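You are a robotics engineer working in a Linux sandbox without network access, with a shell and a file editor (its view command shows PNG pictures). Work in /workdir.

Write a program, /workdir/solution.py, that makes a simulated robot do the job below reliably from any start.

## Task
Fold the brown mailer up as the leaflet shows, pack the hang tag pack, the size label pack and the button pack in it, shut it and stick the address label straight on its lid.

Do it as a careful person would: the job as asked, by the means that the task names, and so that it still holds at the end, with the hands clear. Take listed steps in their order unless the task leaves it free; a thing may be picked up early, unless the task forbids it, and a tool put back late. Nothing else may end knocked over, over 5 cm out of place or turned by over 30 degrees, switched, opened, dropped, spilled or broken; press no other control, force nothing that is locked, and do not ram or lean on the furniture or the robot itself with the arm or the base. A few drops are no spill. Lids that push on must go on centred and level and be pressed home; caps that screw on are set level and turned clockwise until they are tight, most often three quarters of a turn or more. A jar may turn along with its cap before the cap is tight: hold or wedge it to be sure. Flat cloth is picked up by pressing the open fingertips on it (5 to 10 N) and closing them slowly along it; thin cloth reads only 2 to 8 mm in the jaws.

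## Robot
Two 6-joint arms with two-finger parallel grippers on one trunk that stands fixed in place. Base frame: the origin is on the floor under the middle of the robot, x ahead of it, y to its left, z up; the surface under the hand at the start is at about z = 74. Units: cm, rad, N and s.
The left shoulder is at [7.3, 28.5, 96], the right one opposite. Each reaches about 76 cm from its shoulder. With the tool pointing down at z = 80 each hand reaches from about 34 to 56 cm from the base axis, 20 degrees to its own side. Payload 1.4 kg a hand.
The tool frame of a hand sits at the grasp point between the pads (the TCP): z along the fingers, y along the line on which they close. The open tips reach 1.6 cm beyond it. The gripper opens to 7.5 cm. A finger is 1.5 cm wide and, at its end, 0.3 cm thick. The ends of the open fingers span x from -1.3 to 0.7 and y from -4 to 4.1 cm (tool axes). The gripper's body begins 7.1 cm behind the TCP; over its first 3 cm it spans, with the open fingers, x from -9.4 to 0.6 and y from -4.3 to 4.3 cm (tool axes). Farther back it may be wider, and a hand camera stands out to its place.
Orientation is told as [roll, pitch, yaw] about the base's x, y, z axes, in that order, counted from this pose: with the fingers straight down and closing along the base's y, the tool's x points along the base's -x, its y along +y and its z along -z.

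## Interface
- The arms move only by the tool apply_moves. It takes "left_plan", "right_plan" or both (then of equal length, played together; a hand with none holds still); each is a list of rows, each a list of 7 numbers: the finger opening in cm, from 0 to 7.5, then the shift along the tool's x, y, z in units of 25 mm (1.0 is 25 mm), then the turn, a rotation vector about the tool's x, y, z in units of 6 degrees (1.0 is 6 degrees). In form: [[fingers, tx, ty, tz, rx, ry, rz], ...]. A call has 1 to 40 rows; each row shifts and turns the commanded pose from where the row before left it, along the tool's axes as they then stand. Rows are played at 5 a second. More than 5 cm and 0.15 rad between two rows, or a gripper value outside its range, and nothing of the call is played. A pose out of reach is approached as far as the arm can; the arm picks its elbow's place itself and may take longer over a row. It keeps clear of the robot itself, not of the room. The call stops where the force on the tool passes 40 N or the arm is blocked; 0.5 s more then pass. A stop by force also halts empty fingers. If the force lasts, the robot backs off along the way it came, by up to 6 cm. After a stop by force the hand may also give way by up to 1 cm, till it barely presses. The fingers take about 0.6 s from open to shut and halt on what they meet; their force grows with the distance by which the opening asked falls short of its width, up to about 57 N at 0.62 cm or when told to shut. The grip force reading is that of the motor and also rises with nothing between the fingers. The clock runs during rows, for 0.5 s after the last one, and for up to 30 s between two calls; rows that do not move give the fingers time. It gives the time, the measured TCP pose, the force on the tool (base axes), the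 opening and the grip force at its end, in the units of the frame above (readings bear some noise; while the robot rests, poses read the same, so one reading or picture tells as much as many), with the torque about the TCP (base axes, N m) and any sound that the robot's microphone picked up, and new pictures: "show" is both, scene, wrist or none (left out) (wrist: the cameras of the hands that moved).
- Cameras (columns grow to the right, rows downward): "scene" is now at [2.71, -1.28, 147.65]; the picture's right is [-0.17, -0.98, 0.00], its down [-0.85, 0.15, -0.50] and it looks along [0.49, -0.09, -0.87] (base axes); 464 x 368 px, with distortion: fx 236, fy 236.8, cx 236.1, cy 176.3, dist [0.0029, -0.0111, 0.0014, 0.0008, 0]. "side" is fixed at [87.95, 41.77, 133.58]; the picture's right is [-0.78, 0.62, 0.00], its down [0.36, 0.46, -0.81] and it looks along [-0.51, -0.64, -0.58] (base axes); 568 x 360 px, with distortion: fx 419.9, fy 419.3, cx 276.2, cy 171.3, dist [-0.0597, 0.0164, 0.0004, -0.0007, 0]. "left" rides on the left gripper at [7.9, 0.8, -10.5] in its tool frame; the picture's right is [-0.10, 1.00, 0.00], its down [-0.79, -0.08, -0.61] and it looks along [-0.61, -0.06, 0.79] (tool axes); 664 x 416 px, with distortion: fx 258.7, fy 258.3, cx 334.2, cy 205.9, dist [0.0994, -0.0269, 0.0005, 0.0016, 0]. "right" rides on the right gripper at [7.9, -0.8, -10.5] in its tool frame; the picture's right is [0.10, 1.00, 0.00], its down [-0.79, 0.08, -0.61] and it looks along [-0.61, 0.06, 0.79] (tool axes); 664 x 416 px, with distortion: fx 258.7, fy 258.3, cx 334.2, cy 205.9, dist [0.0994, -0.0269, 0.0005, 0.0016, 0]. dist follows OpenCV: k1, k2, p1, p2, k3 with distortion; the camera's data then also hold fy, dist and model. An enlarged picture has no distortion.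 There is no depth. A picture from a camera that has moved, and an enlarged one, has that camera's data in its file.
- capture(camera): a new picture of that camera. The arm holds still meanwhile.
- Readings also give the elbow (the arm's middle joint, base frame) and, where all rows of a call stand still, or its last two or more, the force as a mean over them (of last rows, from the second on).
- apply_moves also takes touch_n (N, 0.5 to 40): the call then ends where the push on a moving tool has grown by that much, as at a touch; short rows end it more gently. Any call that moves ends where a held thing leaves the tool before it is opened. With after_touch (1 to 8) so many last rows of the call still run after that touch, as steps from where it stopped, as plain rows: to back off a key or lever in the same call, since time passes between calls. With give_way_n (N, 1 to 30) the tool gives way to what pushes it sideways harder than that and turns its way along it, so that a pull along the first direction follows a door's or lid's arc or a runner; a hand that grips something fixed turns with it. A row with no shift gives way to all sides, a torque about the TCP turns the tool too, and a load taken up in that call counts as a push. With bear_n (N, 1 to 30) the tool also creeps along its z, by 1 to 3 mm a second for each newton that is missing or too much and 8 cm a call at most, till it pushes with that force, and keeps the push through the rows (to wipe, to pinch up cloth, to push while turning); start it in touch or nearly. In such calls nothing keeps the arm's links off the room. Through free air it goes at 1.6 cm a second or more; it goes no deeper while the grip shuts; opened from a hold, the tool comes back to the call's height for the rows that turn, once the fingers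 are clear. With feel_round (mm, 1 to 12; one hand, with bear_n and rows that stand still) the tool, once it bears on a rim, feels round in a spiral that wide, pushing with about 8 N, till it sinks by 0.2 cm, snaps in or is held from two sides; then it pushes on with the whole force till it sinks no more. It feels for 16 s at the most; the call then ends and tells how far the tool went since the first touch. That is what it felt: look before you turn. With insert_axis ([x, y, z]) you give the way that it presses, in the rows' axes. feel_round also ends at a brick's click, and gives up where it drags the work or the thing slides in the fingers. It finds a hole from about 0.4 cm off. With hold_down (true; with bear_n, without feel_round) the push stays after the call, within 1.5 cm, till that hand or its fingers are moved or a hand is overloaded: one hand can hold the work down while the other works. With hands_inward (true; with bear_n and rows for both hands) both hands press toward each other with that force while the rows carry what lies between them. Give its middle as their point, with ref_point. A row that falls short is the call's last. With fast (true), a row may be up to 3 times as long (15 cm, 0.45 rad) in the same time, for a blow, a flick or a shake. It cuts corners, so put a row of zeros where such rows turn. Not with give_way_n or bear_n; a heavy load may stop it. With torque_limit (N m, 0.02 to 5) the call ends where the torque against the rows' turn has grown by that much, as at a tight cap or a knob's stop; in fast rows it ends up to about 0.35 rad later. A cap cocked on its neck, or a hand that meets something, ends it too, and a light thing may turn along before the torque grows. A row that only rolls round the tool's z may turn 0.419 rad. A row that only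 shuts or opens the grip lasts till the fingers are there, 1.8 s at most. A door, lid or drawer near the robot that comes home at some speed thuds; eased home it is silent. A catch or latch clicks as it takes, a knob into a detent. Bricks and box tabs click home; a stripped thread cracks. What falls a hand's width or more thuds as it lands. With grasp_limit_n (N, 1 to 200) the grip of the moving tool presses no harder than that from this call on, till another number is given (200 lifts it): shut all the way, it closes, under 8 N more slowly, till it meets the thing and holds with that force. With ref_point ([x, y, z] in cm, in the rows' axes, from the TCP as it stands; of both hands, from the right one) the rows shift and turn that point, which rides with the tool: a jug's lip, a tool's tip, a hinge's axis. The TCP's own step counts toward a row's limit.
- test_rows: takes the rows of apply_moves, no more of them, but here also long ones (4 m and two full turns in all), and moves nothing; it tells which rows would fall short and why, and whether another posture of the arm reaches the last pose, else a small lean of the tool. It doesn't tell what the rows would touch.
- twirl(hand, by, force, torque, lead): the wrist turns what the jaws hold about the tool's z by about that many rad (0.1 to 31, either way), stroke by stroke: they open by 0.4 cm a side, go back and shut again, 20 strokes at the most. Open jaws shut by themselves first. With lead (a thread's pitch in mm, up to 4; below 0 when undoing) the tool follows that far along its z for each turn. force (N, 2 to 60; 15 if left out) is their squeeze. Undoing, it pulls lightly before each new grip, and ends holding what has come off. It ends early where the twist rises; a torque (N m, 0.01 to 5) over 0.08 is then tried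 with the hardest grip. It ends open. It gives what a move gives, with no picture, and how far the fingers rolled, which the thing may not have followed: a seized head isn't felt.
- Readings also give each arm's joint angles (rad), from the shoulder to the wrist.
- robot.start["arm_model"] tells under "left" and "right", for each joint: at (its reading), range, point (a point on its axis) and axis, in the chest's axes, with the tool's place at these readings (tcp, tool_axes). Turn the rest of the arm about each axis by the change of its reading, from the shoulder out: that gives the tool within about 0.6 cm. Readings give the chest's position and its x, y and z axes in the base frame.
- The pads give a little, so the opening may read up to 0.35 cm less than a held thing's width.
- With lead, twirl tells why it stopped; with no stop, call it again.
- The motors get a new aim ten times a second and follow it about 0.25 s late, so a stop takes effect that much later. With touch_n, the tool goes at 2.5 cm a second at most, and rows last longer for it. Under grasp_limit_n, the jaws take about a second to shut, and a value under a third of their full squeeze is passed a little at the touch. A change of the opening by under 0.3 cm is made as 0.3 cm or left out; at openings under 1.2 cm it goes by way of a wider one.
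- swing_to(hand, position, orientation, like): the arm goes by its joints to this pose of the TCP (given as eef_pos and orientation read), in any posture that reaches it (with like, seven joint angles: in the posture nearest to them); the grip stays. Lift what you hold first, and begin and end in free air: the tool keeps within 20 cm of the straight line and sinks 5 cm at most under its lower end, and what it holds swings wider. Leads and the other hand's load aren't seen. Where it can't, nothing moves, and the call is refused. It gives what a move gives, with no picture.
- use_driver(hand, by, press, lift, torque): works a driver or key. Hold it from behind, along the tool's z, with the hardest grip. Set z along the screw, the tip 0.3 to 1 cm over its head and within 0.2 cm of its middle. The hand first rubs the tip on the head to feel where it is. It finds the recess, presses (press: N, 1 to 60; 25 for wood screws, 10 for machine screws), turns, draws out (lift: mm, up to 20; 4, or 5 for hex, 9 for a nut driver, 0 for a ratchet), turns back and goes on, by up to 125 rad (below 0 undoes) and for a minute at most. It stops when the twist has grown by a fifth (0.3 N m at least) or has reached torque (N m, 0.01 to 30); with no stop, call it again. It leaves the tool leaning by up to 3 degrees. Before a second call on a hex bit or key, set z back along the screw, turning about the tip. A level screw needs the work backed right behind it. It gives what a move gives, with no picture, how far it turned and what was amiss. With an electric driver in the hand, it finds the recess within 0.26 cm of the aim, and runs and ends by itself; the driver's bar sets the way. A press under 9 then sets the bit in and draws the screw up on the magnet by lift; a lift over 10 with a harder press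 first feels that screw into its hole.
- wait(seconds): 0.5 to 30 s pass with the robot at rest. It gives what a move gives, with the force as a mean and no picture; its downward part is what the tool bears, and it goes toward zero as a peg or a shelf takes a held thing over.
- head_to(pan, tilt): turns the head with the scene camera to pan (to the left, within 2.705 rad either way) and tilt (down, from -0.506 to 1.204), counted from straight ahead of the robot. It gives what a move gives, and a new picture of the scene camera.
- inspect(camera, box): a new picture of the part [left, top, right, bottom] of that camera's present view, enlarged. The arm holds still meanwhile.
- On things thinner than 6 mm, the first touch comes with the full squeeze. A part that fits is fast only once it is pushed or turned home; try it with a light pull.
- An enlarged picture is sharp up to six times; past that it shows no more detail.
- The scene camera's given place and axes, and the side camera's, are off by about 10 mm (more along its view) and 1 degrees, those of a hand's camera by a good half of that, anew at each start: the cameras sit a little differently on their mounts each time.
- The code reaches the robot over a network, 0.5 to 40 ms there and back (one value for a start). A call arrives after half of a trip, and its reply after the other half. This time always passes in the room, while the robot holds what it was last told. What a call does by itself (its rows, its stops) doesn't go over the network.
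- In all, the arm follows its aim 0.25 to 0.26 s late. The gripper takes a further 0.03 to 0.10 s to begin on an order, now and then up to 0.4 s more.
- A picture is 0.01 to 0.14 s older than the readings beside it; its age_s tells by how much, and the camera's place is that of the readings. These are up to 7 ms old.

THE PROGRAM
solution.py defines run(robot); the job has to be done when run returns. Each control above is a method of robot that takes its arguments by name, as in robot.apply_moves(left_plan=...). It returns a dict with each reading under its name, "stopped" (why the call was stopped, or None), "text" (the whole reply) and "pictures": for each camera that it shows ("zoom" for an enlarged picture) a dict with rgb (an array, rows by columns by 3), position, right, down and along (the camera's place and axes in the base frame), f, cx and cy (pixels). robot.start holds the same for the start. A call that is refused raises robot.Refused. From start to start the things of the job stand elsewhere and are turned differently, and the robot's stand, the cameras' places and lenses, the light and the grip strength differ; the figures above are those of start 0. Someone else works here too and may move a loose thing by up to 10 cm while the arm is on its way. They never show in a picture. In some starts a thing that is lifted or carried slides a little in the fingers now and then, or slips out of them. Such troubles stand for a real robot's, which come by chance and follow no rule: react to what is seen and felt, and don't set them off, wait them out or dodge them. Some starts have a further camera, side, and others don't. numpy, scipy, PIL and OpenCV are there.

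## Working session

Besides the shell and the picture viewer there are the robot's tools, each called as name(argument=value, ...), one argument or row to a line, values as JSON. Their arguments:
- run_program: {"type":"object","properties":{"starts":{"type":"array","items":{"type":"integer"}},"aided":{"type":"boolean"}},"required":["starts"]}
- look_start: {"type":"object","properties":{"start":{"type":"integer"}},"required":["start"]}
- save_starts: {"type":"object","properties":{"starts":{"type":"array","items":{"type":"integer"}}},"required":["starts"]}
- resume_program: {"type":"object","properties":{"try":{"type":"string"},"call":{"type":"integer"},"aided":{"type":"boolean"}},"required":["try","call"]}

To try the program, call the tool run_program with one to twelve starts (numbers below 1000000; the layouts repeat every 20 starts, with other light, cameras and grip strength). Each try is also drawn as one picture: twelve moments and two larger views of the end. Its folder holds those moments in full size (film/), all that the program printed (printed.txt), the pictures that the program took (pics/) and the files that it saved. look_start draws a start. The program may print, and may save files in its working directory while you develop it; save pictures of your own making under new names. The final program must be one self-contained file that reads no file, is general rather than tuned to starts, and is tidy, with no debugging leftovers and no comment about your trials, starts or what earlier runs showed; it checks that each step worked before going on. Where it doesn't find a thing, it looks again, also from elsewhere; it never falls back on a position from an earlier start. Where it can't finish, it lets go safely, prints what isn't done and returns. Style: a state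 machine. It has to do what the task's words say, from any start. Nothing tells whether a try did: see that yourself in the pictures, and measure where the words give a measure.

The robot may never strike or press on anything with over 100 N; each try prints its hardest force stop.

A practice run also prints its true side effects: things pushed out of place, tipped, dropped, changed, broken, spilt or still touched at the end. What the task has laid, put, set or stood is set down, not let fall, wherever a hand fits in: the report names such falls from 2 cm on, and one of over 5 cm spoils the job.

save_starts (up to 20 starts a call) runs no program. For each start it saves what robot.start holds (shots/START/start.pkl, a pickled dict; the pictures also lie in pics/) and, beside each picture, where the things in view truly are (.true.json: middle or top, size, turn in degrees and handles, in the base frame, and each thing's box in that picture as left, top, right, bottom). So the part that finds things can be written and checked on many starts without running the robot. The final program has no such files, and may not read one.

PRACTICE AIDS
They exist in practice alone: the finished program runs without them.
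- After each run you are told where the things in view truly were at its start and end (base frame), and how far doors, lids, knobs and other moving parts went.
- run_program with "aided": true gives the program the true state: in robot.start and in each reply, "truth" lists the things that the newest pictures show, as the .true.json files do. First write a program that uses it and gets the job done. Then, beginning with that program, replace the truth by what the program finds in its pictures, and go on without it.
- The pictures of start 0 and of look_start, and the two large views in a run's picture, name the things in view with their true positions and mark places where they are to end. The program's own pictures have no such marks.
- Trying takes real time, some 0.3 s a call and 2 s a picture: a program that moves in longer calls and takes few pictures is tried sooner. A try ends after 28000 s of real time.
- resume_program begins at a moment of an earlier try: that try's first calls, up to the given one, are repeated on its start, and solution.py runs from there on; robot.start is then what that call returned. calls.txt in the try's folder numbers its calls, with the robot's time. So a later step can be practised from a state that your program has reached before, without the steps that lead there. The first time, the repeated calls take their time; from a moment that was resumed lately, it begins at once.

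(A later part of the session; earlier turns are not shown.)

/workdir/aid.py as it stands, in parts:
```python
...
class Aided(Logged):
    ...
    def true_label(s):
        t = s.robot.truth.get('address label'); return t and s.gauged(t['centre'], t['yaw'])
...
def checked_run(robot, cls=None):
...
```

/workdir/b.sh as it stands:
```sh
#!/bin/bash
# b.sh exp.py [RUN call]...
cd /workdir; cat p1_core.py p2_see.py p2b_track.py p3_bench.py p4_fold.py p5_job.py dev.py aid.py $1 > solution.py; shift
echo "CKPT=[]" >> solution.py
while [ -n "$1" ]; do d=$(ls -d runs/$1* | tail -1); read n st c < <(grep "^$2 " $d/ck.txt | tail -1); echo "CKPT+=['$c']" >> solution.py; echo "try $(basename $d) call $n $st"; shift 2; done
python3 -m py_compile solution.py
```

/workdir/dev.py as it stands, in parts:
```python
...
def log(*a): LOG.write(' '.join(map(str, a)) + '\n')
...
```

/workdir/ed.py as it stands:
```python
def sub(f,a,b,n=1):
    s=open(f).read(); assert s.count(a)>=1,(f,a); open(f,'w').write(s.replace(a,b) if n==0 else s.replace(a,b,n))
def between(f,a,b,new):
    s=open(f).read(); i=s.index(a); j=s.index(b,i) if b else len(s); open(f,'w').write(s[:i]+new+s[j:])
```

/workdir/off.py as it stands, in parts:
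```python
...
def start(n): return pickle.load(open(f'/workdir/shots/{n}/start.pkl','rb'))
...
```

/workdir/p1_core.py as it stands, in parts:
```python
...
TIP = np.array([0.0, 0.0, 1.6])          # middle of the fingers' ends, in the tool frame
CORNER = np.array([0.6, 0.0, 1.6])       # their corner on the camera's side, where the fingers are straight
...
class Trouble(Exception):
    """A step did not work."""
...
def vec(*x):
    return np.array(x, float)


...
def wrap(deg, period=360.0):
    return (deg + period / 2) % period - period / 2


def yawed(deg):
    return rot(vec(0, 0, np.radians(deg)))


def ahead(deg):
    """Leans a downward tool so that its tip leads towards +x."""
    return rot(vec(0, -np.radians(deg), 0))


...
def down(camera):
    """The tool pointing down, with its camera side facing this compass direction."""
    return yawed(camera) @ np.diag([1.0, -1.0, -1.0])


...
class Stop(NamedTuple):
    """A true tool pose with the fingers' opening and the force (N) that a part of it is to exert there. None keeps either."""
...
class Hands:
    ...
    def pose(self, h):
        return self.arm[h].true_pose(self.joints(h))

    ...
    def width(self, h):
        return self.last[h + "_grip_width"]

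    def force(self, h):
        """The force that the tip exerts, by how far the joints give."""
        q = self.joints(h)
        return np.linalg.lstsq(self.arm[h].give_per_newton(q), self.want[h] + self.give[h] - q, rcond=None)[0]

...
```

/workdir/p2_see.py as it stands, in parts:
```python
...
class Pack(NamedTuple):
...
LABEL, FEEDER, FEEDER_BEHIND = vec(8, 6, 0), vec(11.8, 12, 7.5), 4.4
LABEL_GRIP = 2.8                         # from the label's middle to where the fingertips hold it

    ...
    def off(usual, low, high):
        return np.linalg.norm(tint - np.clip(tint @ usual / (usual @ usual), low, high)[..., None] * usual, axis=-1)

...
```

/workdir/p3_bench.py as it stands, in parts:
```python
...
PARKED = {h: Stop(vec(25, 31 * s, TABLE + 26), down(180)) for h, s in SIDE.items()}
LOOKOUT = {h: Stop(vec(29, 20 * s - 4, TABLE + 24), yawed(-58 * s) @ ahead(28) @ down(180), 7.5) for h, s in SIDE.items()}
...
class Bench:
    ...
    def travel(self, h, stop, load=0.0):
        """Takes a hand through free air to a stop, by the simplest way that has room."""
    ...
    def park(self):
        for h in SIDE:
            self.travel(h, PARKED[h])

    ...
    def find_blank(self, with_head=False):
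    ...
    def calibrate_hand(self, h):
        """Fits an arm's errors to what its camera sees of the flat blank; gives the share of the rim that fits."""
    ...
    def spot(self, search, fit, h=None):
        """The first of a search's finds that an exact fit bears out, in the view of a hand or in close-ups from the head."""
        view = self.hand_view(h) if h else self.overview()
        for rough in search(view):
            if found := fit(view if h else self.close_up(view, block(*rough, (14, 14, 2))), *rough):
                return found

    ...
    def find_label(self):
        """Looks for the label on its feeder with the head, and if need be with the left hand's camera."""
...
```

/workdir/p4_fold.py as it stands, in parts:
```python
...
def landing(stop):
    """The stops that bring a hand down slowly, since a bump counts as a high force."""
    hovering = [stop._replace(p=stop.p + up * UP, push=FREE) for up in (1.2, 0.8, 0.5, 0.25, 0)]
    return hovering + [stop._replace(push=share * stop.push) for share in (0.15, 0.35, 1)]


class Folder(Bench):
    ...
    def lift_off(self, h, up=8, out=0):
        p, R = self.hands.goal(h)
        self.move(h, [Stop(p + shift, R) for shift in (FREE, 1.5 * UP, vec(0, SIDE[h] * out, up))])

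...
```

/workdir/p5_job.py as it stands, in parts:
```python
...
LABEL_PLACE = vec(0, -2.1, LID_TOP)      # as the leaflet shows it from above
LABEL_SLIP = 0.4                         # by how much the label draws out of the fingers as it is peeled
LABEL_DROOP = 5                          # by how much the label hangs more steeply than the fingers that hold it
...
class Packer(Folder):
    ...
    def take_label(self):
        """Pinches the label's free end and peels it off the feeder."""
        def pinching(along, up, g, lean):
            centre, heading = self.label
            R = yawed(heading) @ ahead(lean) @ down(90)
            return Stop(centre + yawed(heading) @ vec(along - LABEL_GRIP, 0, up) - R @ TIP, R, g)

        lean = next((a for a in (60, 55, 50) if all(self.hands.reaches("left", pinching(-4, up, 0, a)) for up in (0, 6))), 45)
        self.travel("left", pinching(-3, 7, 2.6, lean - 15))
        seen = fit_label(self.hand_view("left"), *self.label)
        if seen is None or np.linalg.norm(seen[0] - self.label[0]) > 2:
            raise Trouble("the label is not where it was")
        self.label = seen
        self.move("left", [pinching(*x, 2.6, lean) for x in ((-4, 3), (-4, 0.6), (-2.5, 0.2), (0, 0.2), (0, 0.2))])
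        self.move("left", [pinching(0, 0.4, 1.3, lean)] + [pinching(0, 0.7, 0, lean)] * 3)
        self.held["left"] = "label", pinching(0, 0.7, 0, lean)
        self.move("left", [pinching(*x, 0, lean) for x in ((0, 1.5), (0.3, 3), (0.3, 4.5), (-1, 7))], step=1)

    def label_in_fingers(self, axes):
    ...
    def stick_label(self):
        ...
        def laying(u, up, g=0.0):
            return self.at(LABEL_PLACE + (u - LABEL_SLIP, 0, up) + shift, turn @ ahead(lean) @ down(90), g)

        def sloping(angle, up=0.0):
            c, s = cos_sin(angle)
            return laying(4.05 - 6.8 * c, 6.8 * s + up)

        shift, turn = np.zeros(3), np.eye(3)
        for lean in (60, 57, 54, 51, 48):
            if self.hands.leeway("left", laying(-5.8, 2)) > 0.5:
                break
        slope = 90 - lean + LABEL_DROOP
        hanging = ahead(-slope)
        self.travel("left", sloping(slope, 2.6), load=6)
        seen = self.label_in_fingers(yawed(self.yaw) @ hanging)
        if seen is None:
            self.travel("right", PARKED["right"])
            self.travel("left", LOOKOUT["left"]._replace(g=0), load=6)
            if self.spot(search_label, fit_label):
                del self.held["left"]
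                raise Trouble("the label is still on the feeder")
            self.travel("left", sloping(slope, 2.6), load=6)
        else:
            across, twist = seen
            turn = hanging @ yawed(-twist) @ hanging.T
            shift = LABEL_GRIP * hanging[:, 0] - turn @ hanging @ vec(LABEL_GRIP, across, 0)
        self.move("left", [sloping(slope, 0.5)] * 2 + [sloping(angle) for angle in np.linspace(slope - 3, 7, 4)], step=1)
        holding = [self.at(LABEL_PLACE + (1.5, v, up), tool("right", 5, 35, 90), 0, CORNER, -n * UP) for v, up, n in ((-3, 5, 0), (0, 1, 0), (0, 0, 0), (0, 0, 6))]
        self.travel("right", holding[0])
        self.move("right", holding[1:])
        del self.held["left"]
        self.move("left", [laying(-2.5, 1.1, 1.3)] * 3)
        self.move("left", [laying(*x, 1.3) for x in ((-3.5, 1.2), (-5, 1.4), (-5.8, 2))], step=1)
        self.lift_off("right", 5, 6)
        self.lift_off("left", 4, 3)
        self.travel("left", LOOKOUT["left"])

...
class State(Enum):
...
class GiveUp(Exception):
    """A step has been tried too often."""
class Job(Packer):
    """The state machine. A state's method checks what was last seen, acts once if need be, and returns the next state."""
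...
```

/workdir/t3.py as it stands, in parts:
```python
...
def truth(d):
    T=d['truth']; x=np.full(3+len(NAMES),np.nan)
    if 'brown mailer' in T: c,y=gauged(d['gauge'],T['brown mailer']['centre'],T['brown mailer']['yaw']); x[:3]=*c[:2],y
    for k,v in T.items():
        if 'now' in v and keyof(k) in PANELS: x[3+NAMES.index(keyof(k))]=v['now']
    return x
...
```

```bash
cd /workdir; for d in runs/133_start*; do echo == $d; grep -E "^  L |STOP|PRINT|Error" $d/log.txt | sed 's/array//g' | cut -c1-170; done
```

```text
== runs/133_start138
  L pinch tip [-2.82 -0.06  0.32] label (([ 0.4 , -0.18, -0.26]), 'd 3.27', 'turn 0', 0) g 2.59 gf 0.0 f [ 1.  0. -1.]
  L pinch tip [-2.83 -0.02  0.79] label (([ 0.6 , -0.17,  0.54]), 'd 3.44', 'turn -1', 3) g 0.0 gf 56.3 f [ 1.  0. -2.]
  L lift tip [-2.88 -0.01  1.49] label (([ 0.5 , -0.17,  0.84]), 'd 3.44', 'turn -1', 12) g 0.0 gf 56.4 f [ 1.  0. -1.]
  L lift tip [-2.6   0.09  2.81] label (([ 0.59, -0.07,  1.54]), 'd 3.44', 'turn -1', 25) g 0.0 gf 55.4 f [-0. -0.  0.]
  L lift tip [-2.59  0.02  4.29] label (([0.39, 0.02, 2.54]), 'd 3.46', 'turn -1', 34) g 0.0 gf 56.0 f [-0. -0.  0.]
  L lift tip [-3.65  0.01  6.93] label (([-0.61,  0.1 ,  5.34]), 'd 3.43', 'turn -1', 35) g 0.0 gf 55.7 f [-3. -1.  2.]
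  L carried tip [-18.19 -22.97   6.12] label (([-15.32, -23.28,   4.34]), 'd 3.39', 'turn -6', 35) g 0.0 gf 55.6 f [-0. -0.  1.]
PRINT Gave up exp. Not done: calibrating the hands; putting the blank in its place; creasing the inner walls; folding the back ears; raising the front wall; folding the f
== runs/133_start143
  L pinch tip [-2.82  0.06  0.2 ] label (([ 0.32, -0.06, -0.09]), 'd 3.16', 'turn 0', 0) g 2.55 gf 0.1 f [-0.  0. -1.]
  L pinch tip [-2.42 -0.01  1.45] label (([ 0.93, -0.09,  0.81]), 'd 3.41', 'turn 0', 0) g 0.0 gf 52.1 f [ 4.  1. -5.]
  L lift tip [-2.37  0.02  1.93] label (([ 0.93, -0.09,  1.01]), 'd 3.43', 'turn 0', 9) g 0.0 gf 52.2 f [-2. -0. -0.]
  L lift tip [-2.61  0.08  2.77] label (([ 0.63, -0.12,  1.51]), 'd 3.48', 'turn -1', 20) g 0.0 gf 51.8 f [-2. -1.  2.]
  L lift tip [-2.53  0.04  4.3 ] label (([ 0.43, -0.15,  2.31]), 'd 3.58', 'turn -1', 36) g 0.0 gf 51.8 f [-2. -1.  2.]
  L lift tip [-3.84  0.06  6.82] label (([-1.4 ,  0.02,  4.31]), 'd 3.50', 'turn -1', 49) g 0.0 gf 52.1 f [-2. -0.  2.]
  L carried tip [ -6.75 -37.38   6.54] label (([ -4.15, -36.73,   4.51]), 'd 3.36', 'turn 15', 35) g 0.0 gf 52.2 f [ 0.  0. -0.]
PRINT Gave up exp. Not done: calibrating the hands; putting the blank in its place; creasing the inner walls; folding the back ears; raising the front wall; folding the f
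== runs/133_start152
  L pinch tip [-2.72  0.04  0.26] label (([ 0.16, -0.09, -0.37]), 'd 2.95', 'turn 0', 0) g 2.65 gf 0.1 f [-1.  1. -0.]
  L pinch tip [-2.66 -0.05  0.78] label (([ 0.3 , -0.07,  0.33]), 'd 2.99', 'turn 0', 1) g 0.0 gf 54.0 f [-2.  1. -1.]
  L lift tip [-2.74  0.07  1.5 ] label (([0.19, 0.13, 0.73]), 'd 3.03', 'turn 0', 13) g 0.0 gf 53.7 f [-1.  0. -1.]
  L lift tip [-2.55  0.06  2.81] label (([ 0.16, -0.09,  1.33]), 'd 3.09', 'turn 0', 25) g 0.0 gf 54.5 f [-1.  0. -0.]
  L lift tip [-2.58  0.14  4.26] label (([-0.14,  0.  ,  2.33]), 'd 3.12', 'turn 0', 35) g 0.0 gf 53.8 f [-0. -0.  0.]
  L lift tip [-3.8   0.12  6.68] label (([-1.31,  0.1 ,  4.73]), 'd 3.17', 'turn 0', 35) g 0.0 gf 54.0 f [-1. -0.  1.]
  L carried tip [-20.99 -13.86   6.35] label (([-19.21, -15.73,   4.43]), 'd 3.23', 'turn -41', 35) g 0.0 gf 53.8 f [ 0.  0. -0.]
PRINT Gave up exp. Not done: calibrating the hands; putting the blank in its place; creasing the inner walls; folding the back ears; raising the front wall; folding the f
== runs/133_start160
  L pinch tip [-2.96  0.06  0.41] label (([ 0.46, -0.35, -0.4 ]), 'd 3.54', 'turn -0', 0) g 2.6 gf 0.1 f [ 1.  0. -1.]
  L pinch tip [-2.85  0.05  0.92] label (([ 0.59, -0.3 ,  0.3 ]), 'd 3.52', 'turn -0', 0) g 0.0 gf 53.9 f [ 1. -0. -1.]
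  L lift tip [-2.93  0.15  1.53] label (([ 0.54, -0.17,  0.6 ]), 'd 3.60', 'turn -0', 12) g 0.0 gf 54.1 f [ 1. -0. -1.]
  L lift tip [-2.68  0.14  2.73] label (([ 0.63, -0.21,  1.2 ]), 'd 3.67', 'turn -0', 23) g 0.0 gf 53.3 f [ 1. -0.  0.]
  L lift tip [-2.58  0.07  4.05] label (([ 0.5 , -0.26,  1.9 ]), 'd 3.77', 'turn -0', 35) g 0.0 gf 53.8 f [-1.  0.  0.]
  L lift tip [-3.77  0.08  6.56] label (([-0.63, -0.08,  4.5 ]), 'd 3.76', 'turn -0', 35) g 0.0 gf 53.6 f [-1. -0.  1.]
  L carried tip [-28.82 -15.36   6.01] label (([-26.54, -17.06,   3.9 ]), 'd 3.54', 'turn -35', 35) g 0.0 gf 53.4 f [-0.  0.  0.]
PRINT Gave up exp. Not done: calibrating the hands; putting the blank in its place; creasing the inner walls; folding the back ears; raising the front wall; folding the f
== runs/133_start163
  L pinch tip [-2.94 -0.08  0.33] label (([ 0.33, -0.  , -0.06]), 'd 3.29', 'turn 0', 0) g 2.64 gf 0.1 f [ 4.  1. -4.]
  L pinch tip [-2.37 -0.13  1.58] label (([1.13, 0.1 , 0.94]), 'd 3.56', 'turn 1', 2) g 0.0 gf 51.6 f [ 6.  1. -6.]
  L lift tip [-2.4  -0.13  1.95] label (([1.03, 0.09, 1.04]), 'd 3.56', 'turn 1', 8) g 0.0 gf 51.1 f [ 0.  0. -2.]
  L lift tip [-2.69 -0.01  2.75] label (([0.72, 0.15, 1.54]), 'd 3.62', 'turn 1', 19) g 0.0 gf 51.4 f [-1. -0.  0.]
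  L lift tip [-2.68  0.05  4.3 ] label (([0.4 , 0.31, 2.34]), 'd 3.65', 'turn 2', 34) g 0.0 gf 51.1 f [-0. -0.  0.]
  L lift tip [-3.87 -0.06  6.7 ] label (([-1.32,  0.29,  4.14]), 'd 3.63', 'turn 2', 49) g 0.0 gf 50.7 f [-2. -1.  2.]
  L carried tip [ -6.68 -37.34   6.38] label (([ -4.17, -36.27,   4.34]), 'd 3.41', 'turn 17', 35) g 0.0 gf 50.9 f [-0.  0.  0.]
PRINT Gave up exp. Not done: calibrating the hands; putting the blank in its place; creasing the inner walls; folding the back ears; raising the front wall; folding the f
== runs/133_start167
  L pinch tip [-2.74  0.08  0.52] label (([ 0.61, -0.27, -0.32]), 'd 3.47', 'turn 0', 0) g 2.63 gf 0.0 f [ 1.  1. -1.]
  L pinch tip [-2.63  0.06  0.98] label (([ 0.83, -0.27,  0.38]), 'd 3.53', 'turn 0', 1) g 0.01 gf 55.1 f [-0. -0. -0.]
  L lift tip [-2.7   0.01  1.49] label (([ 0.79, -0.41,  0.68]), 'd 3.60', 'turn 0', 11) g 0.01 gf 54.6 f [-2. -0.  0.]
  L lift tip [-2.61 -0.05  2.66] label (([ 0.65, -0.36,  1.28]), 'd 3.55', 'turn 0', 22) g 0.01 gf 54.9 f [-1. -0.  1.]
  L lift tip [-2.57 -0.12  4.26] label (([ 0.34, -0.4 ,  2.28]), 'd 3.53', 'turn 0', 35) g 0.01 gf 55.1 f [-0. -0.  0.]
  L lift tip [-3.71  0.06  6.95] label (([-0.69, -0.35,  4.88]), 'd 3.68', 'turn 0', 35) g 0.01 gf 55.2 f [-2. -1.  1.]
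  L carried tip [ -2.8  -34.61   6.22] label (([ -0.25, -33.85,   4.18]), 'd 3.35', 'turn 27', 35) g 0.01 gf 55.4 f [1. 0. 0.]
PRINT Gave up exp. Not done: calibrating the hands; putting the blank in its place; creasing the inner walls; folding the back ears; raising the front wall; folding the f
== runs/133_start171
  L pinch tip [-2.85 -0.09  0.32] label (([ 0.22, -0.11, -0.51]), 'd 3.18', 'turn 1', 0) g 2.62 gf 0.0 f [ 2.  0. -1.]
  L pinch tip [-2.62 -0.08  1.  ] label (([ 0.42, -0.11,  0.19]), 'd 3.15', 'turn 1', 0) g 0.02 gf 58.2 f [-0.  0. -1.]
  L lift tip [-2.77 -0.04  1.48] label (([ 0.22, -0.11,  0.49]), 'd 3.15', 'turn 1', 10) g 0.01 gf 57.6 f [-0. -0.  0.]
  L lift tip [-2.71  0.02  2.72] label (([ 0.22, -0.11,  1.09]), 'd 3.36', 'turn 1', 22) g 0.01 gf 58.2 f [ 1.  0. -0.]
  L lift tip [-2.59 -0.04  4.21] label (([-0.08, -0.12,  1.99]), 'd 3.36', 'turn 1', 36) g 0.01 gf 57.7 f [-0. -0.  1.]
  L lift tip [-3.83  0.    6.86] label (([-1.28,  0.17,  4.69]), 'd 3.35', 'turn 1', 36) g 0.01 gf 58.0 f [-1. -0.  0.]
PRINT While calibrating the hands: the left hand does not reach [52.9 -5.5 88.8]
PRINT While calibrating the hands: the label is not in view
PRINT While calibrating the hands: the label is not in view
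PRINT While calibrating the hands: the label is not in view
PRINT While calibrating the hands: the label is not in view
PRINT While calibrating the hands: the label is not in view
PRINT While calibrating the hands: the label is not in view
PRINT While calibrating the hands: the label is not in view
PRINT While calibrating the hands: the label is not in view
PRINT While calibrating the hands: the label is not in view
PRINT While calibrating the hands: the label is not in view
PRINT While calibrating the hands: the label is not in view
PRINT While calibrating the hands: the label is not in view
PRINT While calibrating the hands: the label is not in view
PRINT While calibrating the hands: the label is not in view
PRINT While calibrating the hands: the label is not in view
PRINT Gave up recovering. Not done: calibrating the hands; putting the blank in its place; creasing the inner walls; folding the back ears; raising the front wall; foldin
== runs/133_start179
  L pinch tip [-2.74 -0.08  0.27] label (([ 0.62, -0.12, -0.14]), 'd 3.38', 'turn -0', 0) g 2.57 gf 0.0 f [ 0. -0. -0.]
  L pinch tip [-2.64 -0.1   1.07] label (([ 0.72, -0.11,  0.56]), 'd 3.40', 'turn -0', 0) g 0.0 gf 50.6 f [ 2.  0. -2.]
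  L lift tip [-2.85 -0.03  1.32] label (([ 0.52, -0.12,  0.66]), 'd 3.44', 'turn -0', 3) g 0.0 gf 50.7 f [-0. -0.  0.]
  L lift tip [-2.56  0.02  2.75] label (([ 0.72, -0.11,  1.36]), 'd 3.56', 'turn -0', 21) g 0.0 gf 50.8 f [-1. -1.  0.]
  L lift tip [-2.6   0.05  4.26] label (([ 0.42, -0.13,  2.16]), 'd 3.68', 'turn -0', 35) g 0.0 gf 51.0 f [-0. -0.  0.]
  L lift tip [-3.75  0.02  6.86] label (([-0.59,  0.02,  4.86]), 'd 3.74', 'turn -1', 34) g 0.0 gf 51.3 f [-2. -0.  1.]
  L carried tip [-14.16 -29.59   6.13] label (([-11.63, -28.59,   3.86]), 'd 3.54', 'turn 22', 35) g 0.0 gf 50.8 f [-0.  0.  0.]
PRINT Gave up exp. Not done: calibrating the hands; putting the blank in its place; creasing the inner walls; folding the back ears; raising the front wall; folding the f
```

```bash
cd /workdir
python3 - <<'E'
from ed import *
sub('p2_see.py','LABEL_GRIP = 2.8 ','LABEL_GRIP = 2.3 ')
f='p5_job.py'
sub(f,"LABEL_SLIP = 0.4                         # by how much the label draws out of the fingers as it is peeled","LABEL_SLIP = 0.5                         # by how much the closing fingers push the label ahead")
sub(f,'''        self.move("left", [pinching(0, 0.4, 1.3, lean)] + [pinching(0, 0.7, 0, lean)] * 3)
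        self.held["left"] = "label", pinching(0, 0.7, 0, lean)
        self.move("left", [pinching(*x, 0, lean) for x in ((0, 1.5), (0.3, 3), (0.3, 4.5), (-1, 7))], step=1)
''','''        self.move("left", [pinching(0, 0.7, 1.3, lean)] * 2 + [pinching(0, 1.1, 0, lean)] * 3)
        self.held["left"] = "label", pinching(0, 1.1, 0, lean)
        self.move("left", [pinching(*x, 0, lean) for x in ((0, 1.7), (0.3, 3), (0.3, 4.5), (-1, 7))], step=1)

    def draw_label_out(self, centre, heading):
        """Slides a label that has slipped back on its feeder from there to where it was, under two fingertips."""
        def touching(centre, heading, up, n=0, pull=0):
            B, R = yawed(heading), ahead(25) @ down(180)
            return Stop(centre + B @ (vec(1, 0, up) - R @ CORNER), B @ R, 3, B @ vec(-pull, 0, -n), CORNER)

        self.travel("left", touching(centre, heading, 4))
        self.move("left", landing(touching(centre, heading, 0, 3)) + [touching(*self.label, 0, 3, 2)] * 3, step=0.6)
        self.lift_off("left", 4)
''')
sub(f,'"""Pinches the label\'s free end and peels it off the feeder."""','"""Pinches the label\'s free end, rising as the fingers shut so as not to lever on the feeder, and peels it off."""')
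sub(f,'''            return laying(4.05 - 6.8 * c, 6.8 * s + up)

        shift, turn = np.zeros(3), np.eye(3)
''','''            return laying(4.05 - free * c, free * s + up)

        shift, turn, free = np.zeros(3), np.eye(3), LABEL[0] / 2 + LABEL_GRIP
''')
sub(f,'''            self.travel("left", LOOKOUT["left"]._replace(g=0), load=6)
            if self.spot(search_label, fit_label):
                del self.held["left"]
                raise Trouble("the label is still on the feeder")
''','''            self.travel("left", PARKED["left"], load=6)
            if left_behind := self.spot(search_label, fit_label):
                del self.held["left"]
                if (left_behind[0] - self.label[0]) @ yawed(self.label[1])[:, 0] > 0.5:
                    self.draw_label_out(*left_behind)
                raise Trouble("the label is still on the feeder")
''')
sub(f,'[laying(-2.5, 1.1, 1.3)] * 3','[laying(0.3 - LABEL_GRIP, 1.1, 1.3)] * 3')
sub(f,'''        if seen is None:
            raise Trouble("the label is not seen on the lid")
''','''        if seen is None:
            return State.LABEL
''')
E
cat > x_label.py <<'E'
TESTROWS = 0
class X(Checked):
    def do_calibrate(s):
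        s.calibrate_hand('left'); s.find_blank(); s.find_label()
        if len(s.robot.start['pictures']) > 3 or s.label[0][0] > 45:
            home = s.label; B = yawed(home[1])
            s.label = home[0] + B @ vec(3.2, 0, 0), home[1] + 8
            s.draw_label_out(*home); s.label = home; s.see('pushed'); s.park()
            f = s.spot(search_label, fit_label); log('  L found', f and ((f[0] - home[0]) @ B, f[1] - home[1]))
            if f: s.draw_label_out(*f); s.see('drawn')
            s.find_label()
        s.take_label()
        raise GiveUp('exp')
    def move(s, h, stops, **how):
        who = sys._getframe(1).f_code.co_name
        r = Job.move(s, h, stops, **how)
        if who == 'take_label': s.see('pinch')
        return r
    def see(s, tag):
        s.robot.truth.clear()
        for c in ('left', 'side', 'scene'):
            try: s.robot.capture(camera=c)
            except s.robot.Refused: continue
            if 'address label' in s.robot.truth: break
        t = s.true_label(); c, a = s.label; p, R = s.hands.pose('left'); tip = p + R @ TIP; B = yawed(a)
        log('  L', tag, 'tip', ((tip - c) @ B).round(2), 'label', t and (((t[0] - c) @ B).round(2), 'd %.2f' % np.linalg.norm(t[0] - tip), 'turn %.0f' % wrap(t[1] - a), s.robot.truth['address label']['tilt']), 'g', s.hands.width('left'), 'f', (s.hands.force('left') @ B).round(0))
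    def free_hands(s): pass
    def recover(s): raise GiveUp('trouble')
def run(robot): checked_run(robot, X)
E
sed -i "s/if len(s.robot.start\['pictures'\]) > 3 or s.label\[0\]\[0\] > 45:/if s.label[0][0] > 45:/" x_label.py; ./b.sh x_label.py
```

```text
(no output)
```

run_program(
  starts=[163,179,167],
  aided=true,
)

```text
start 163: the program ran to its end; ended at 66 s after 56 calls; force stops 0; side effects: address is still touched; picture: runs/134_start163/film.png
truly, at the start (base frame, cm): brown mailer middle [34.1, -11.2, 74.1], turned -82.0 degrees; hang tag pack middle [38.6, -40.7, 74.8], turned 157.0 degrees; brown mailer inside top [34.5, -11.2, 74.3], turned -82.0 degrees; size label pack middle [51.0, -29.2, 74.8], turned -43.0 degrees; button pack middle [22.4, -32.6, 74.8], turned -121.0 degrees; address label middle [43.8, 24.6, 81.5], turned -97.0 degrees; brown mailer left front ear middle [24.0, -1.5, 74.1], turned to -0.0 degrees (shut 90.0, open 0.0); brown mailer left outer wall middle [32.4, 0.7, 74.1], turned to -0.0 degrees (shut 90.0, open 0.0); brown mailer left wall top middle [32.0, 4.1, 74.1], turned to 0.0 degrees (shut 90.0, open 0.0); brown mailer right inner wall middle [36.6, -29.9, 74.1], turned to 0.0 degrees (shut 90.0, open 0.0); brown mailer left inner wall middle [31.5, 7.5, 74.1], turned to 0.0 degrees (shut 90.0, open 0.0); brown mailer right wall top middle [36.2, -26.5, 74.1], turned to 0.0 degrees (shut 90.0, open 0.0); brown mailer front wall middle [25.4, -12.4, 74.1], turned to 0.0 degrees (shut 90.0, open 0.0); brown mailer left back ear middle [41.2, 0.9, 74.1], turned to 0.0 degrees (shut 90.0, open 0.0); brown mailer right outer wall middle [35.7, -23.1, 74.1], turned to -0.0 degrees (shut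 90.0, open 0.0); brown mailer right front ear middle [27.0, -23.3, 74.1], turned to -0.0 degrees (shut 90.0, open 0.0)
truly, at the end (base frame, cm): brown mailer middle [34.1, -11.2, 74.1], turned -82.0 degrees; hang tag pack middle [38.6, -40.7, 74.8], turned 157.0 degrees; brown mailer inside top [34.5, -11.2, 74.3], turned -82.0 degrees; size label pack middle [51.0, -29.2, 74.8], turned -43.0 degrees; button pack middle [22.4, -32.6, 74.8], turned -121.0 degrees; address label middle [42.2, 25.0, 86.3], turned -98.0 degrees; label feeder middle [48.1, 24.0, 77.7], turned -97.0 degrees; brown mailer left inner wall middle [31.5, 7.5, 74.1], turned to 0.0 degrees (shut 90.0, open 0.0); shirt tray middle [42.0, 46.5, 76.0], turned -90.0 degrees; yellow t-shirt middle [31.0, 47.3, 76.6], its own corners (two of the hem, then the upper outer ends) [[36.6, 51.8, 76.0], [36.3, 48.6, 74.5], [30.7, 50.1, 74.5], [36.4, 36.9, 74.5]], the middle of its top edge [27.6, 45.7, 74.8], 23% lying open; brown mailer right front ear middle [27.0, -23.3, 74.1], turned to -0.0 degrees (shut 90.0, open 0.0); brown mailer left wall top middle [32.0, 4.1, 74.1], turned to 0.0 degrees (shut 90.0, open 0.0); brown mailer right inner wall middle [36.6, -29.9, 74.1], turned to 0.0 degrees (shut 90.0, open 0.0); brown mailer right wall top middle [36.2, -26.5, 74.1], turned to 0.0 degrees (shut 90.0, open 0.0); brown mailer left back ear middle [41.2, 0.9, 74.1], turned to 0.0 degrees (shut 90.0, open 0.0); brown mailer right outer wall middle [35.7, -23.1, 74.1], turned to -0.0 degrees (shut 90.0, open 0.0)
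truly, parts that move: brown mailer left front ear turns from 90 (shut) to 0 (open) degrees: -0 at the start, -0 to -0 on the way, -0 at the end; brown mailer left outer wall turns from 90 (shut) to 0 (open) degrees: -0 at the start, -0 to -0 on the way, -0 at the end; brown mailer left wall top turns from 90 (shut) to 0 (open) degrees: 0 at the start, 0 to 0 on the way, 0 at the end; brown mailer right inner wall turns from 90 (shut) to 0 (open) degrees: 0 at the start, 0 to 0 on the way, 0 at the end; brown mailer left inner wall turns from 90 (shut) to 0 (open) degrees: 0 at the start, 0 to 0 on the way, 0 at the end; brown mailer right wall top turns from 90 (shut) to 0 (open) degrees: 0 at the start, 0 to 0 on the way, 0 at the end; brown mailer front wall turns from 90 (shut) to 0 (open) degrees: 0 at the start, 0 to 0 on the way, 0 at the end; brown mailer left back ear turns from 90 (shut) to 0 (open) degrees: 0 at the start, 0 to 0 on the way, 0 at the end

start 179: the program ran to its end; ended at 88 s after 74 calls; force stops 0; side effects: address is still touched; picture: runs/134_start179/film.png
truly, at the start (base frame, cm): brown mailer middle [34.7, -0.9, 74.1], turned -70.0 degrees; hang tag pack middle [54.9, -34.7, 74.8], turned 83.0 degrees; brown mailer inside top [35.1, -0.8, 74.3], turned -70.0 degrees; size label pack middle [45.6, -31.8, 74.8], turned 4.0 degrees; button pack middle [55.1, -15.5, 74.8], turned 143.0 degrees; address label middle [49.0, 27.0, 81.5], turned -93.0 degrees; brown mailer left front ear middle [22.8, 6.5, 74.1], turned to -0.0 degrees (shut 90.0, open 0.0); brown mailer left outer wall middle [30.7, 10.4, 74.1], turned to -0.0 degrees (shut 90.0, open 0.0); brown mailer left wall top middle [29.5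, 13.7, 74.1], turned to 0.0 degrees (shut 90.0, open 0.0); brown mailer left inner wall middle [28.3, 16.9, 74.1], turned to 0.0 degrees (shut 90.0, open 0.0); brown mailer front wall middle [26.4, -3.9, 74.1], turned to 0.0 degrees (shut 90.0, open 0.0); brown mailer left back ear middle [39.2, 12.3, 74.1], turned to 0.0 degrees (shut 90.0, open 0.0); brown mailer right front ear middle [30.2, -14.2, 74.1], turned to -0.0 degrees (shut 90.0, open 0.0); brown mailer right inner wall middle [41.0, -18.8, 74.1], turned to 0.0 degrees (shut 90.0, open 0.0); brown mailer right wall top middle [39.9, -15.5, 74.1], turned to 0.0 degrees (shut 90.0, open 0.0); brown mailer right outer wall middle [38.7, -12.2, 74.1], turned to -0.0 degrees (shut 90.0, open 0.0)
truly, at the end (base frame, cm): brown mailer middle [34.7, -0.9, 74.1], turned -70.0 degrees; hang tag pack middle [54.9, -34.7, 74.8], turned 83.0 degrees; brown mailer inside top [35.1, -0.8, 74.3], turned -70.0 degrees; size label pack middle [45.6, -31.8, 74.8], turned 4.0 degrees; button pack middle [55.1, -15.5, 74.8], turned 143.0 degrees; address label middle [47.8, 27.1, 86.9], turned -93.0 degrees; label feeder middle [53.3, 26.7, 77.7], turned -93.0 degrees; brown mailer left lid wing middle [47.8, 14.4, 74.1], turned to 0.0 degrees (shut 90.0, open 0.0); brown mailer left back ear middle [39.2, 12.3, 74.1], turned to 0.0 degrees (shut 90.0, open 0.0); brown mailer left inner wall middle [28.3, 16.9, 74.1], turned to 0.0 degrees (shut 90.0, open 0.0); brown mailer left wall top middle [29.5, 13.7, 74.1], turned to 0.0 degrees (shut 90.0, open 0.0); brown mailer left outer wall middle [30.7, 10.4, 74.1], turned to -0.0 degrees (shut 90.0, open 0.0); brown mailer lid middle [51.1, 4.9, 74.1], turned to -0.0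 degrees (shut 90.0, open 0.0); shirt tray middle [47.0, 51.5, 76.0], turned -90.0 degrees; brown mailer tuck flap middle [58.9, 7.7, 74.1], turned to -0.0 degrees (shut 90.0, open 0.0); yellow t-shirt middle [36.0, 52.3, 76.6], its own corners (two of the hem, then the upper outer ends) [[41.6, 56.8, 76.0], [41.3, 53.6, 74.5], [35.7, 55.1, 74.5], [41.4, 41.9, 74.5]], the middle of its top edge [32.6, 50.7, 74.8], 23% lying open
truly, parts that move: brown mailer left front ear turns from 90 (shut) to 0 (open) degrees: -0 at the start, -0 to -0 on the way, -0 at the end; brown mailer left outer wall turns from 90 (shut) to 0 (open) degrees: -0 at the start, -0 to -0 on the way, -0 at the end; brown mailer left wall top turns from 90 (shut) to 0 (open) degrees: 0 at the start, 0 to 0 on the way, 0 at the end; brown mailer left inner wall turns from 90 (shut) to 0 (open) degrees: 0 at the start, 0 to 0 on the way, 0 at the end; brown mailer front wall turns from 90 (shut) to 0 (open) degrees: 0 at the start, 0 to 0 on the way, 0 at the end; brown mailer left back ear turns from 90 (shut) to 0 (open) degrees: 0 at the start, 0 to 0 on the way, 0 at the end; brown mailer right front ear turns from 90 (shut) to 0 (open) degrees: -0 at the start, -0 to -0 on the way, -0 at the end; brown mailer right inner wall turns from 90 (shut) to 0 (open) degrees: 0 at the start, 0 to 0 on the way, 0 at the end

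start 167: the program ran to its end; ended at 95 s after 74 calls; force stops 0; side effects: address is still touched; picture: runs/134_start167/film.png
truly, at the start (base frame, cm): brown mailer middle [44.1, 2.3, 74.1], turned -88.0 degrees; hang tag pack middle [51.4, -30.1, 74.8], turned -30.0 degrees; brown mailer inside top [44.5, 2.3, 74.3], turned -88.0 degrees; size label pack middle [59.5, -17.1, 74.8], turned -83.0 degrees; button pack middle [31.9, -20.0, 74.8], turned 162.0 degrees; address label middle [60.1, 31.6, 81.5], turned -116.0 degrees; brown mailer left front ear middle [35.1, 13.0, 74.1], turned to -0.0 degrees (shut 90.0, open 0.0); brown mailer front wall middle [35.3, 2.0, 74.1], turned to 0.0 degrees (shut 90.0, open 0.0); brown mailer left outer wall middle [43.7, 14.3, 74.1], turned to -0.0 degrees (shut 90.0, open 0.0); brown mailer left wall top middle [43.6, 17.8, 74.1], turned to 0.0 degrees (shut 90.0, open 0.0); brown mailer left inner wall middle [43.5, 21.2, 74.1], turned to 0.0 degrees (shut 90.0, open 0.0); brown mailer right front ear middle [35.7, -9.0, 74.1], turned to -0.0 degrees (shut 90.0, open 0.0); brown mailer right wall top middle [44.5, -13.2, 74.1], turned to 0.0 degrees (shut 90.0, open 0.0); brown mailer right outer wall middle [44.4, -9.7, 74.1], turned to -0.0 degrees (shut 90.0, open 0.0); brown mailer right inner wall middle [44.6, -16.6, 74.1], turned to 0.0 degrees (shut 90.0, open 0.0); brown mailer left back ear middle [52.4, 13.5, 74.1], turned to 0.0 degrees (shut 90.0, open 0.0)
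truly, at the end (base frame, cm): brown mailer middle [44.1, 2.3, 74.1], turned -88.0 degrees; hang tag pack middle [51.4, -30.1, 74.8], turned -30.0 degrees; brown mailer inside top [44.5, 2.3, 74.3], turned -88.0 degrees; size label pack middle [59.5, -17.1, 74.8], turned -83.0 degrees; button pack middle [31.9, -20.0, 74.8], turned 162.0 degrees; address label middle [59.0, 31.9, 86.8], turned -116.0 degrees; label feeder middle [63.9, 29.7, 77.7], turned -116.0 degrees; brown mailer left inner wall middle [43.5, 21.2, 74.1], turned to 0.0 degrees (shut 90.0, open 0.0); shirt tray middle [52.0, 51.5, 76.0], turned -90.0 degrees; red t-shirt middle [63.5, 52.3, 76.7], its own corners (two of the hem, then the upper outer ends) [[72.4, 54.2, 74.6], [65.4, 60.1, 75.9], [58.0, 61.0, 75.5], [67.0, 42.1, 74.5]], the middle of its top edge [52.8, 55.5, 75.8], 24% lying open; brown mailer left wall top middle [43.6, 17.8, 74.1], turned to 0.0 degrees (shut 90.0, open 0.0); brown mailer left back ear middle [52.4, 13.5, 74.1], turned to 0.0 degrees (shut 90.0, open 0.0); brown mailer left lid wing middle [61.3, 12.8, 74.1], turned to 0.0 degrees (shut 90.0, open 0.0); yellow t-shirt middle [41.0, 52.3, 76.6], its own corners (two of the hem, then the upper outer ends) [[46.6, 56.8, 76.0], [46.3, 53.6, 74.5], [40.7, 55.1, 74.5], [46.4, 41.9, 74.5]], the middle of its top edge [37.5, 50.7, 74.8], 23% lying open; brown mailer left outer wall middle [43.7, 14.3, 74.1], turned to -0.0 degrees (shut 90.0, open 0.0); brown mailer left front ear middle [35.1, 13.0, 74.1], turned to -0.0 degrees (shut 90.0, open 0.0)
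truly, parts that move: brown mailer left front ear turns from 90 (shut) to 0 (open) degrees: -0 at the start, -0 to -0 on the way, -0 at the end; brown mailer front wall turns from 90 (shut) to 0 (open) degrees: 0 at the start, 0 to 0 on the way, 0 at the end; brown mailer left outer wall turns from 90 (shut) to 0 (open) degrees: -0 at the start, -0 to -0 on the way, -0 at the end; brown mailer left wall top turns from 90 (shut) to 0 (open) degrees: 0 at the start, 0 to 0 on the way, 0 at the end; brown mailer left inner wall turns from 90 (shut) to 0 (open) degrees: 0 at the start, 0 to 0 on the way, 0 at the end; brown mailer right front ear turns from 90 (shut) to 0 (open) degrees: -0 at the start, -0 to -0 on the way, -0 at the end; brown mailer right wall top turns from 90 (shut) to 0 (open) degrees: 0 at the start, 0 to 0 on the way, 0 at the end; brown mailer right outer wall turns from 90 (shut) to 0 (open) degrees: -0 at the start, -0 to -0 on the way, -0 at the end
```

```bash
cd /workdir; for d in runs/134_start*; do echo == $d; grep -E "^  L |STOP|PRINT|Error" $d/log.txt | sed 's/array//g' | cut -c1-150; done
```

```text
== runs/134_start163
  L pinch tip [-2.38 -0.07  0.33] label (([ 0.32,  0.09, -0.04]), 'd 2.73', 'turn 0', 0) g 2.64 f [ 4.  1. -3.]
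  L pinch tip [-2.35  0.05  1.19] label (([0.6 , 0.23, 0.96]), 'd 2.97', 'turn 0', 0) g 0.02 f [ 2.  0. -2.]
  L pinch tip [-3.35  0.07  6.77] label (([-1.32,  0.28,  4.76]), 'd 2.87', 'turn -1', 49) g 0.02 f [-2. -0.  2.]
PRINT Gave up exp. Not done: calibrating the hands; putting the blank in its place; creasing the inner walls; folding the back ears; raising the front
== runs/134_start167
  L pushed tip [4.67 0.18 4.28] label (([ 0.24,  0.19, -0.18]), 'd 6.29', 'turn -0', 0) g 3.04 f [-1. -1.  0.]
  L found (([ 0.  , -0.  , -0.01]), np.float64(-0.1302381352652624))
  L drawn tip [1.57 0.   3.68] label (([ 0.24,  0.19, -0.18]), 'd 4.09', 'turn -0', 0) g 3.04 f [-0. -0.  1.]
  L pinch tip [-2.27 -0.06  0.37] label (([ 0.54, -0.22, -0.26]), 'd 2.89', 'turn -0', 0) g 2.63 f [ 1.  1. -1.]
  L pinch tip [-2.26  0.    1.02] label (([ 0.76, -0.22,  0.54]), 'd 3.07', 'turn -0', 2) g 0.02 f [-1. -0.  0.]
  L pinch tip [-3.24 -0.08  6.86] label (([-0.58, -0.43,  5.04]), 'd 3.24', 'turn -0', 35) g 0.02 f [-1. -0.  1.]
PRINT Gave up exp. Not done: calibrating the hands; putting the blank in its place; creasing the inner walls; folding the back ears; raising the front
== runs/134_start179
  L pushed tip [4.63 0.18 3.92] label (([ 0.31,  0.08, -0.22]), 'd 5.98', 'turn -0', 0) g 2.97 f [-0.  0.  1.]
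  L found (([ 0.01, -0.01,  0.  ]), np.float64(-0.09755700455151661))
  L drawn tip [1.72 0.03 3.98] label (([ 0.31,  0.08, -0.22]), 'd 4.43', 'turn -0', 0) g 2.97 f [-0. -0.  1.]
  L pinch tip [-2.26 -0.01  0.31] label (([ 0.55, -0.12, -0.12]), 'd 2.84', 'turn -0', 0) g 2.57 f [-0.  0.  0.]
  L pinch tip [-2.09 -0.04  1.34] label (([ 0.75, -0.21,  0.78]), 'd 2.90', 'turn -0', 7) g 0.03 f [-1.  0. -0.]
  L pinch tip [-3.28 -0.01  7.04] label (([-0.66, -0.08,  5.28]), 'd 3.16', 'turn -0', 36) g 0.03 f [ 0. -0.  0.]
PRINT Gave up exp. Not done: calibrating the hands; putting the blank in its place; creasing the inner walls; folding the back ears; raising the front
```

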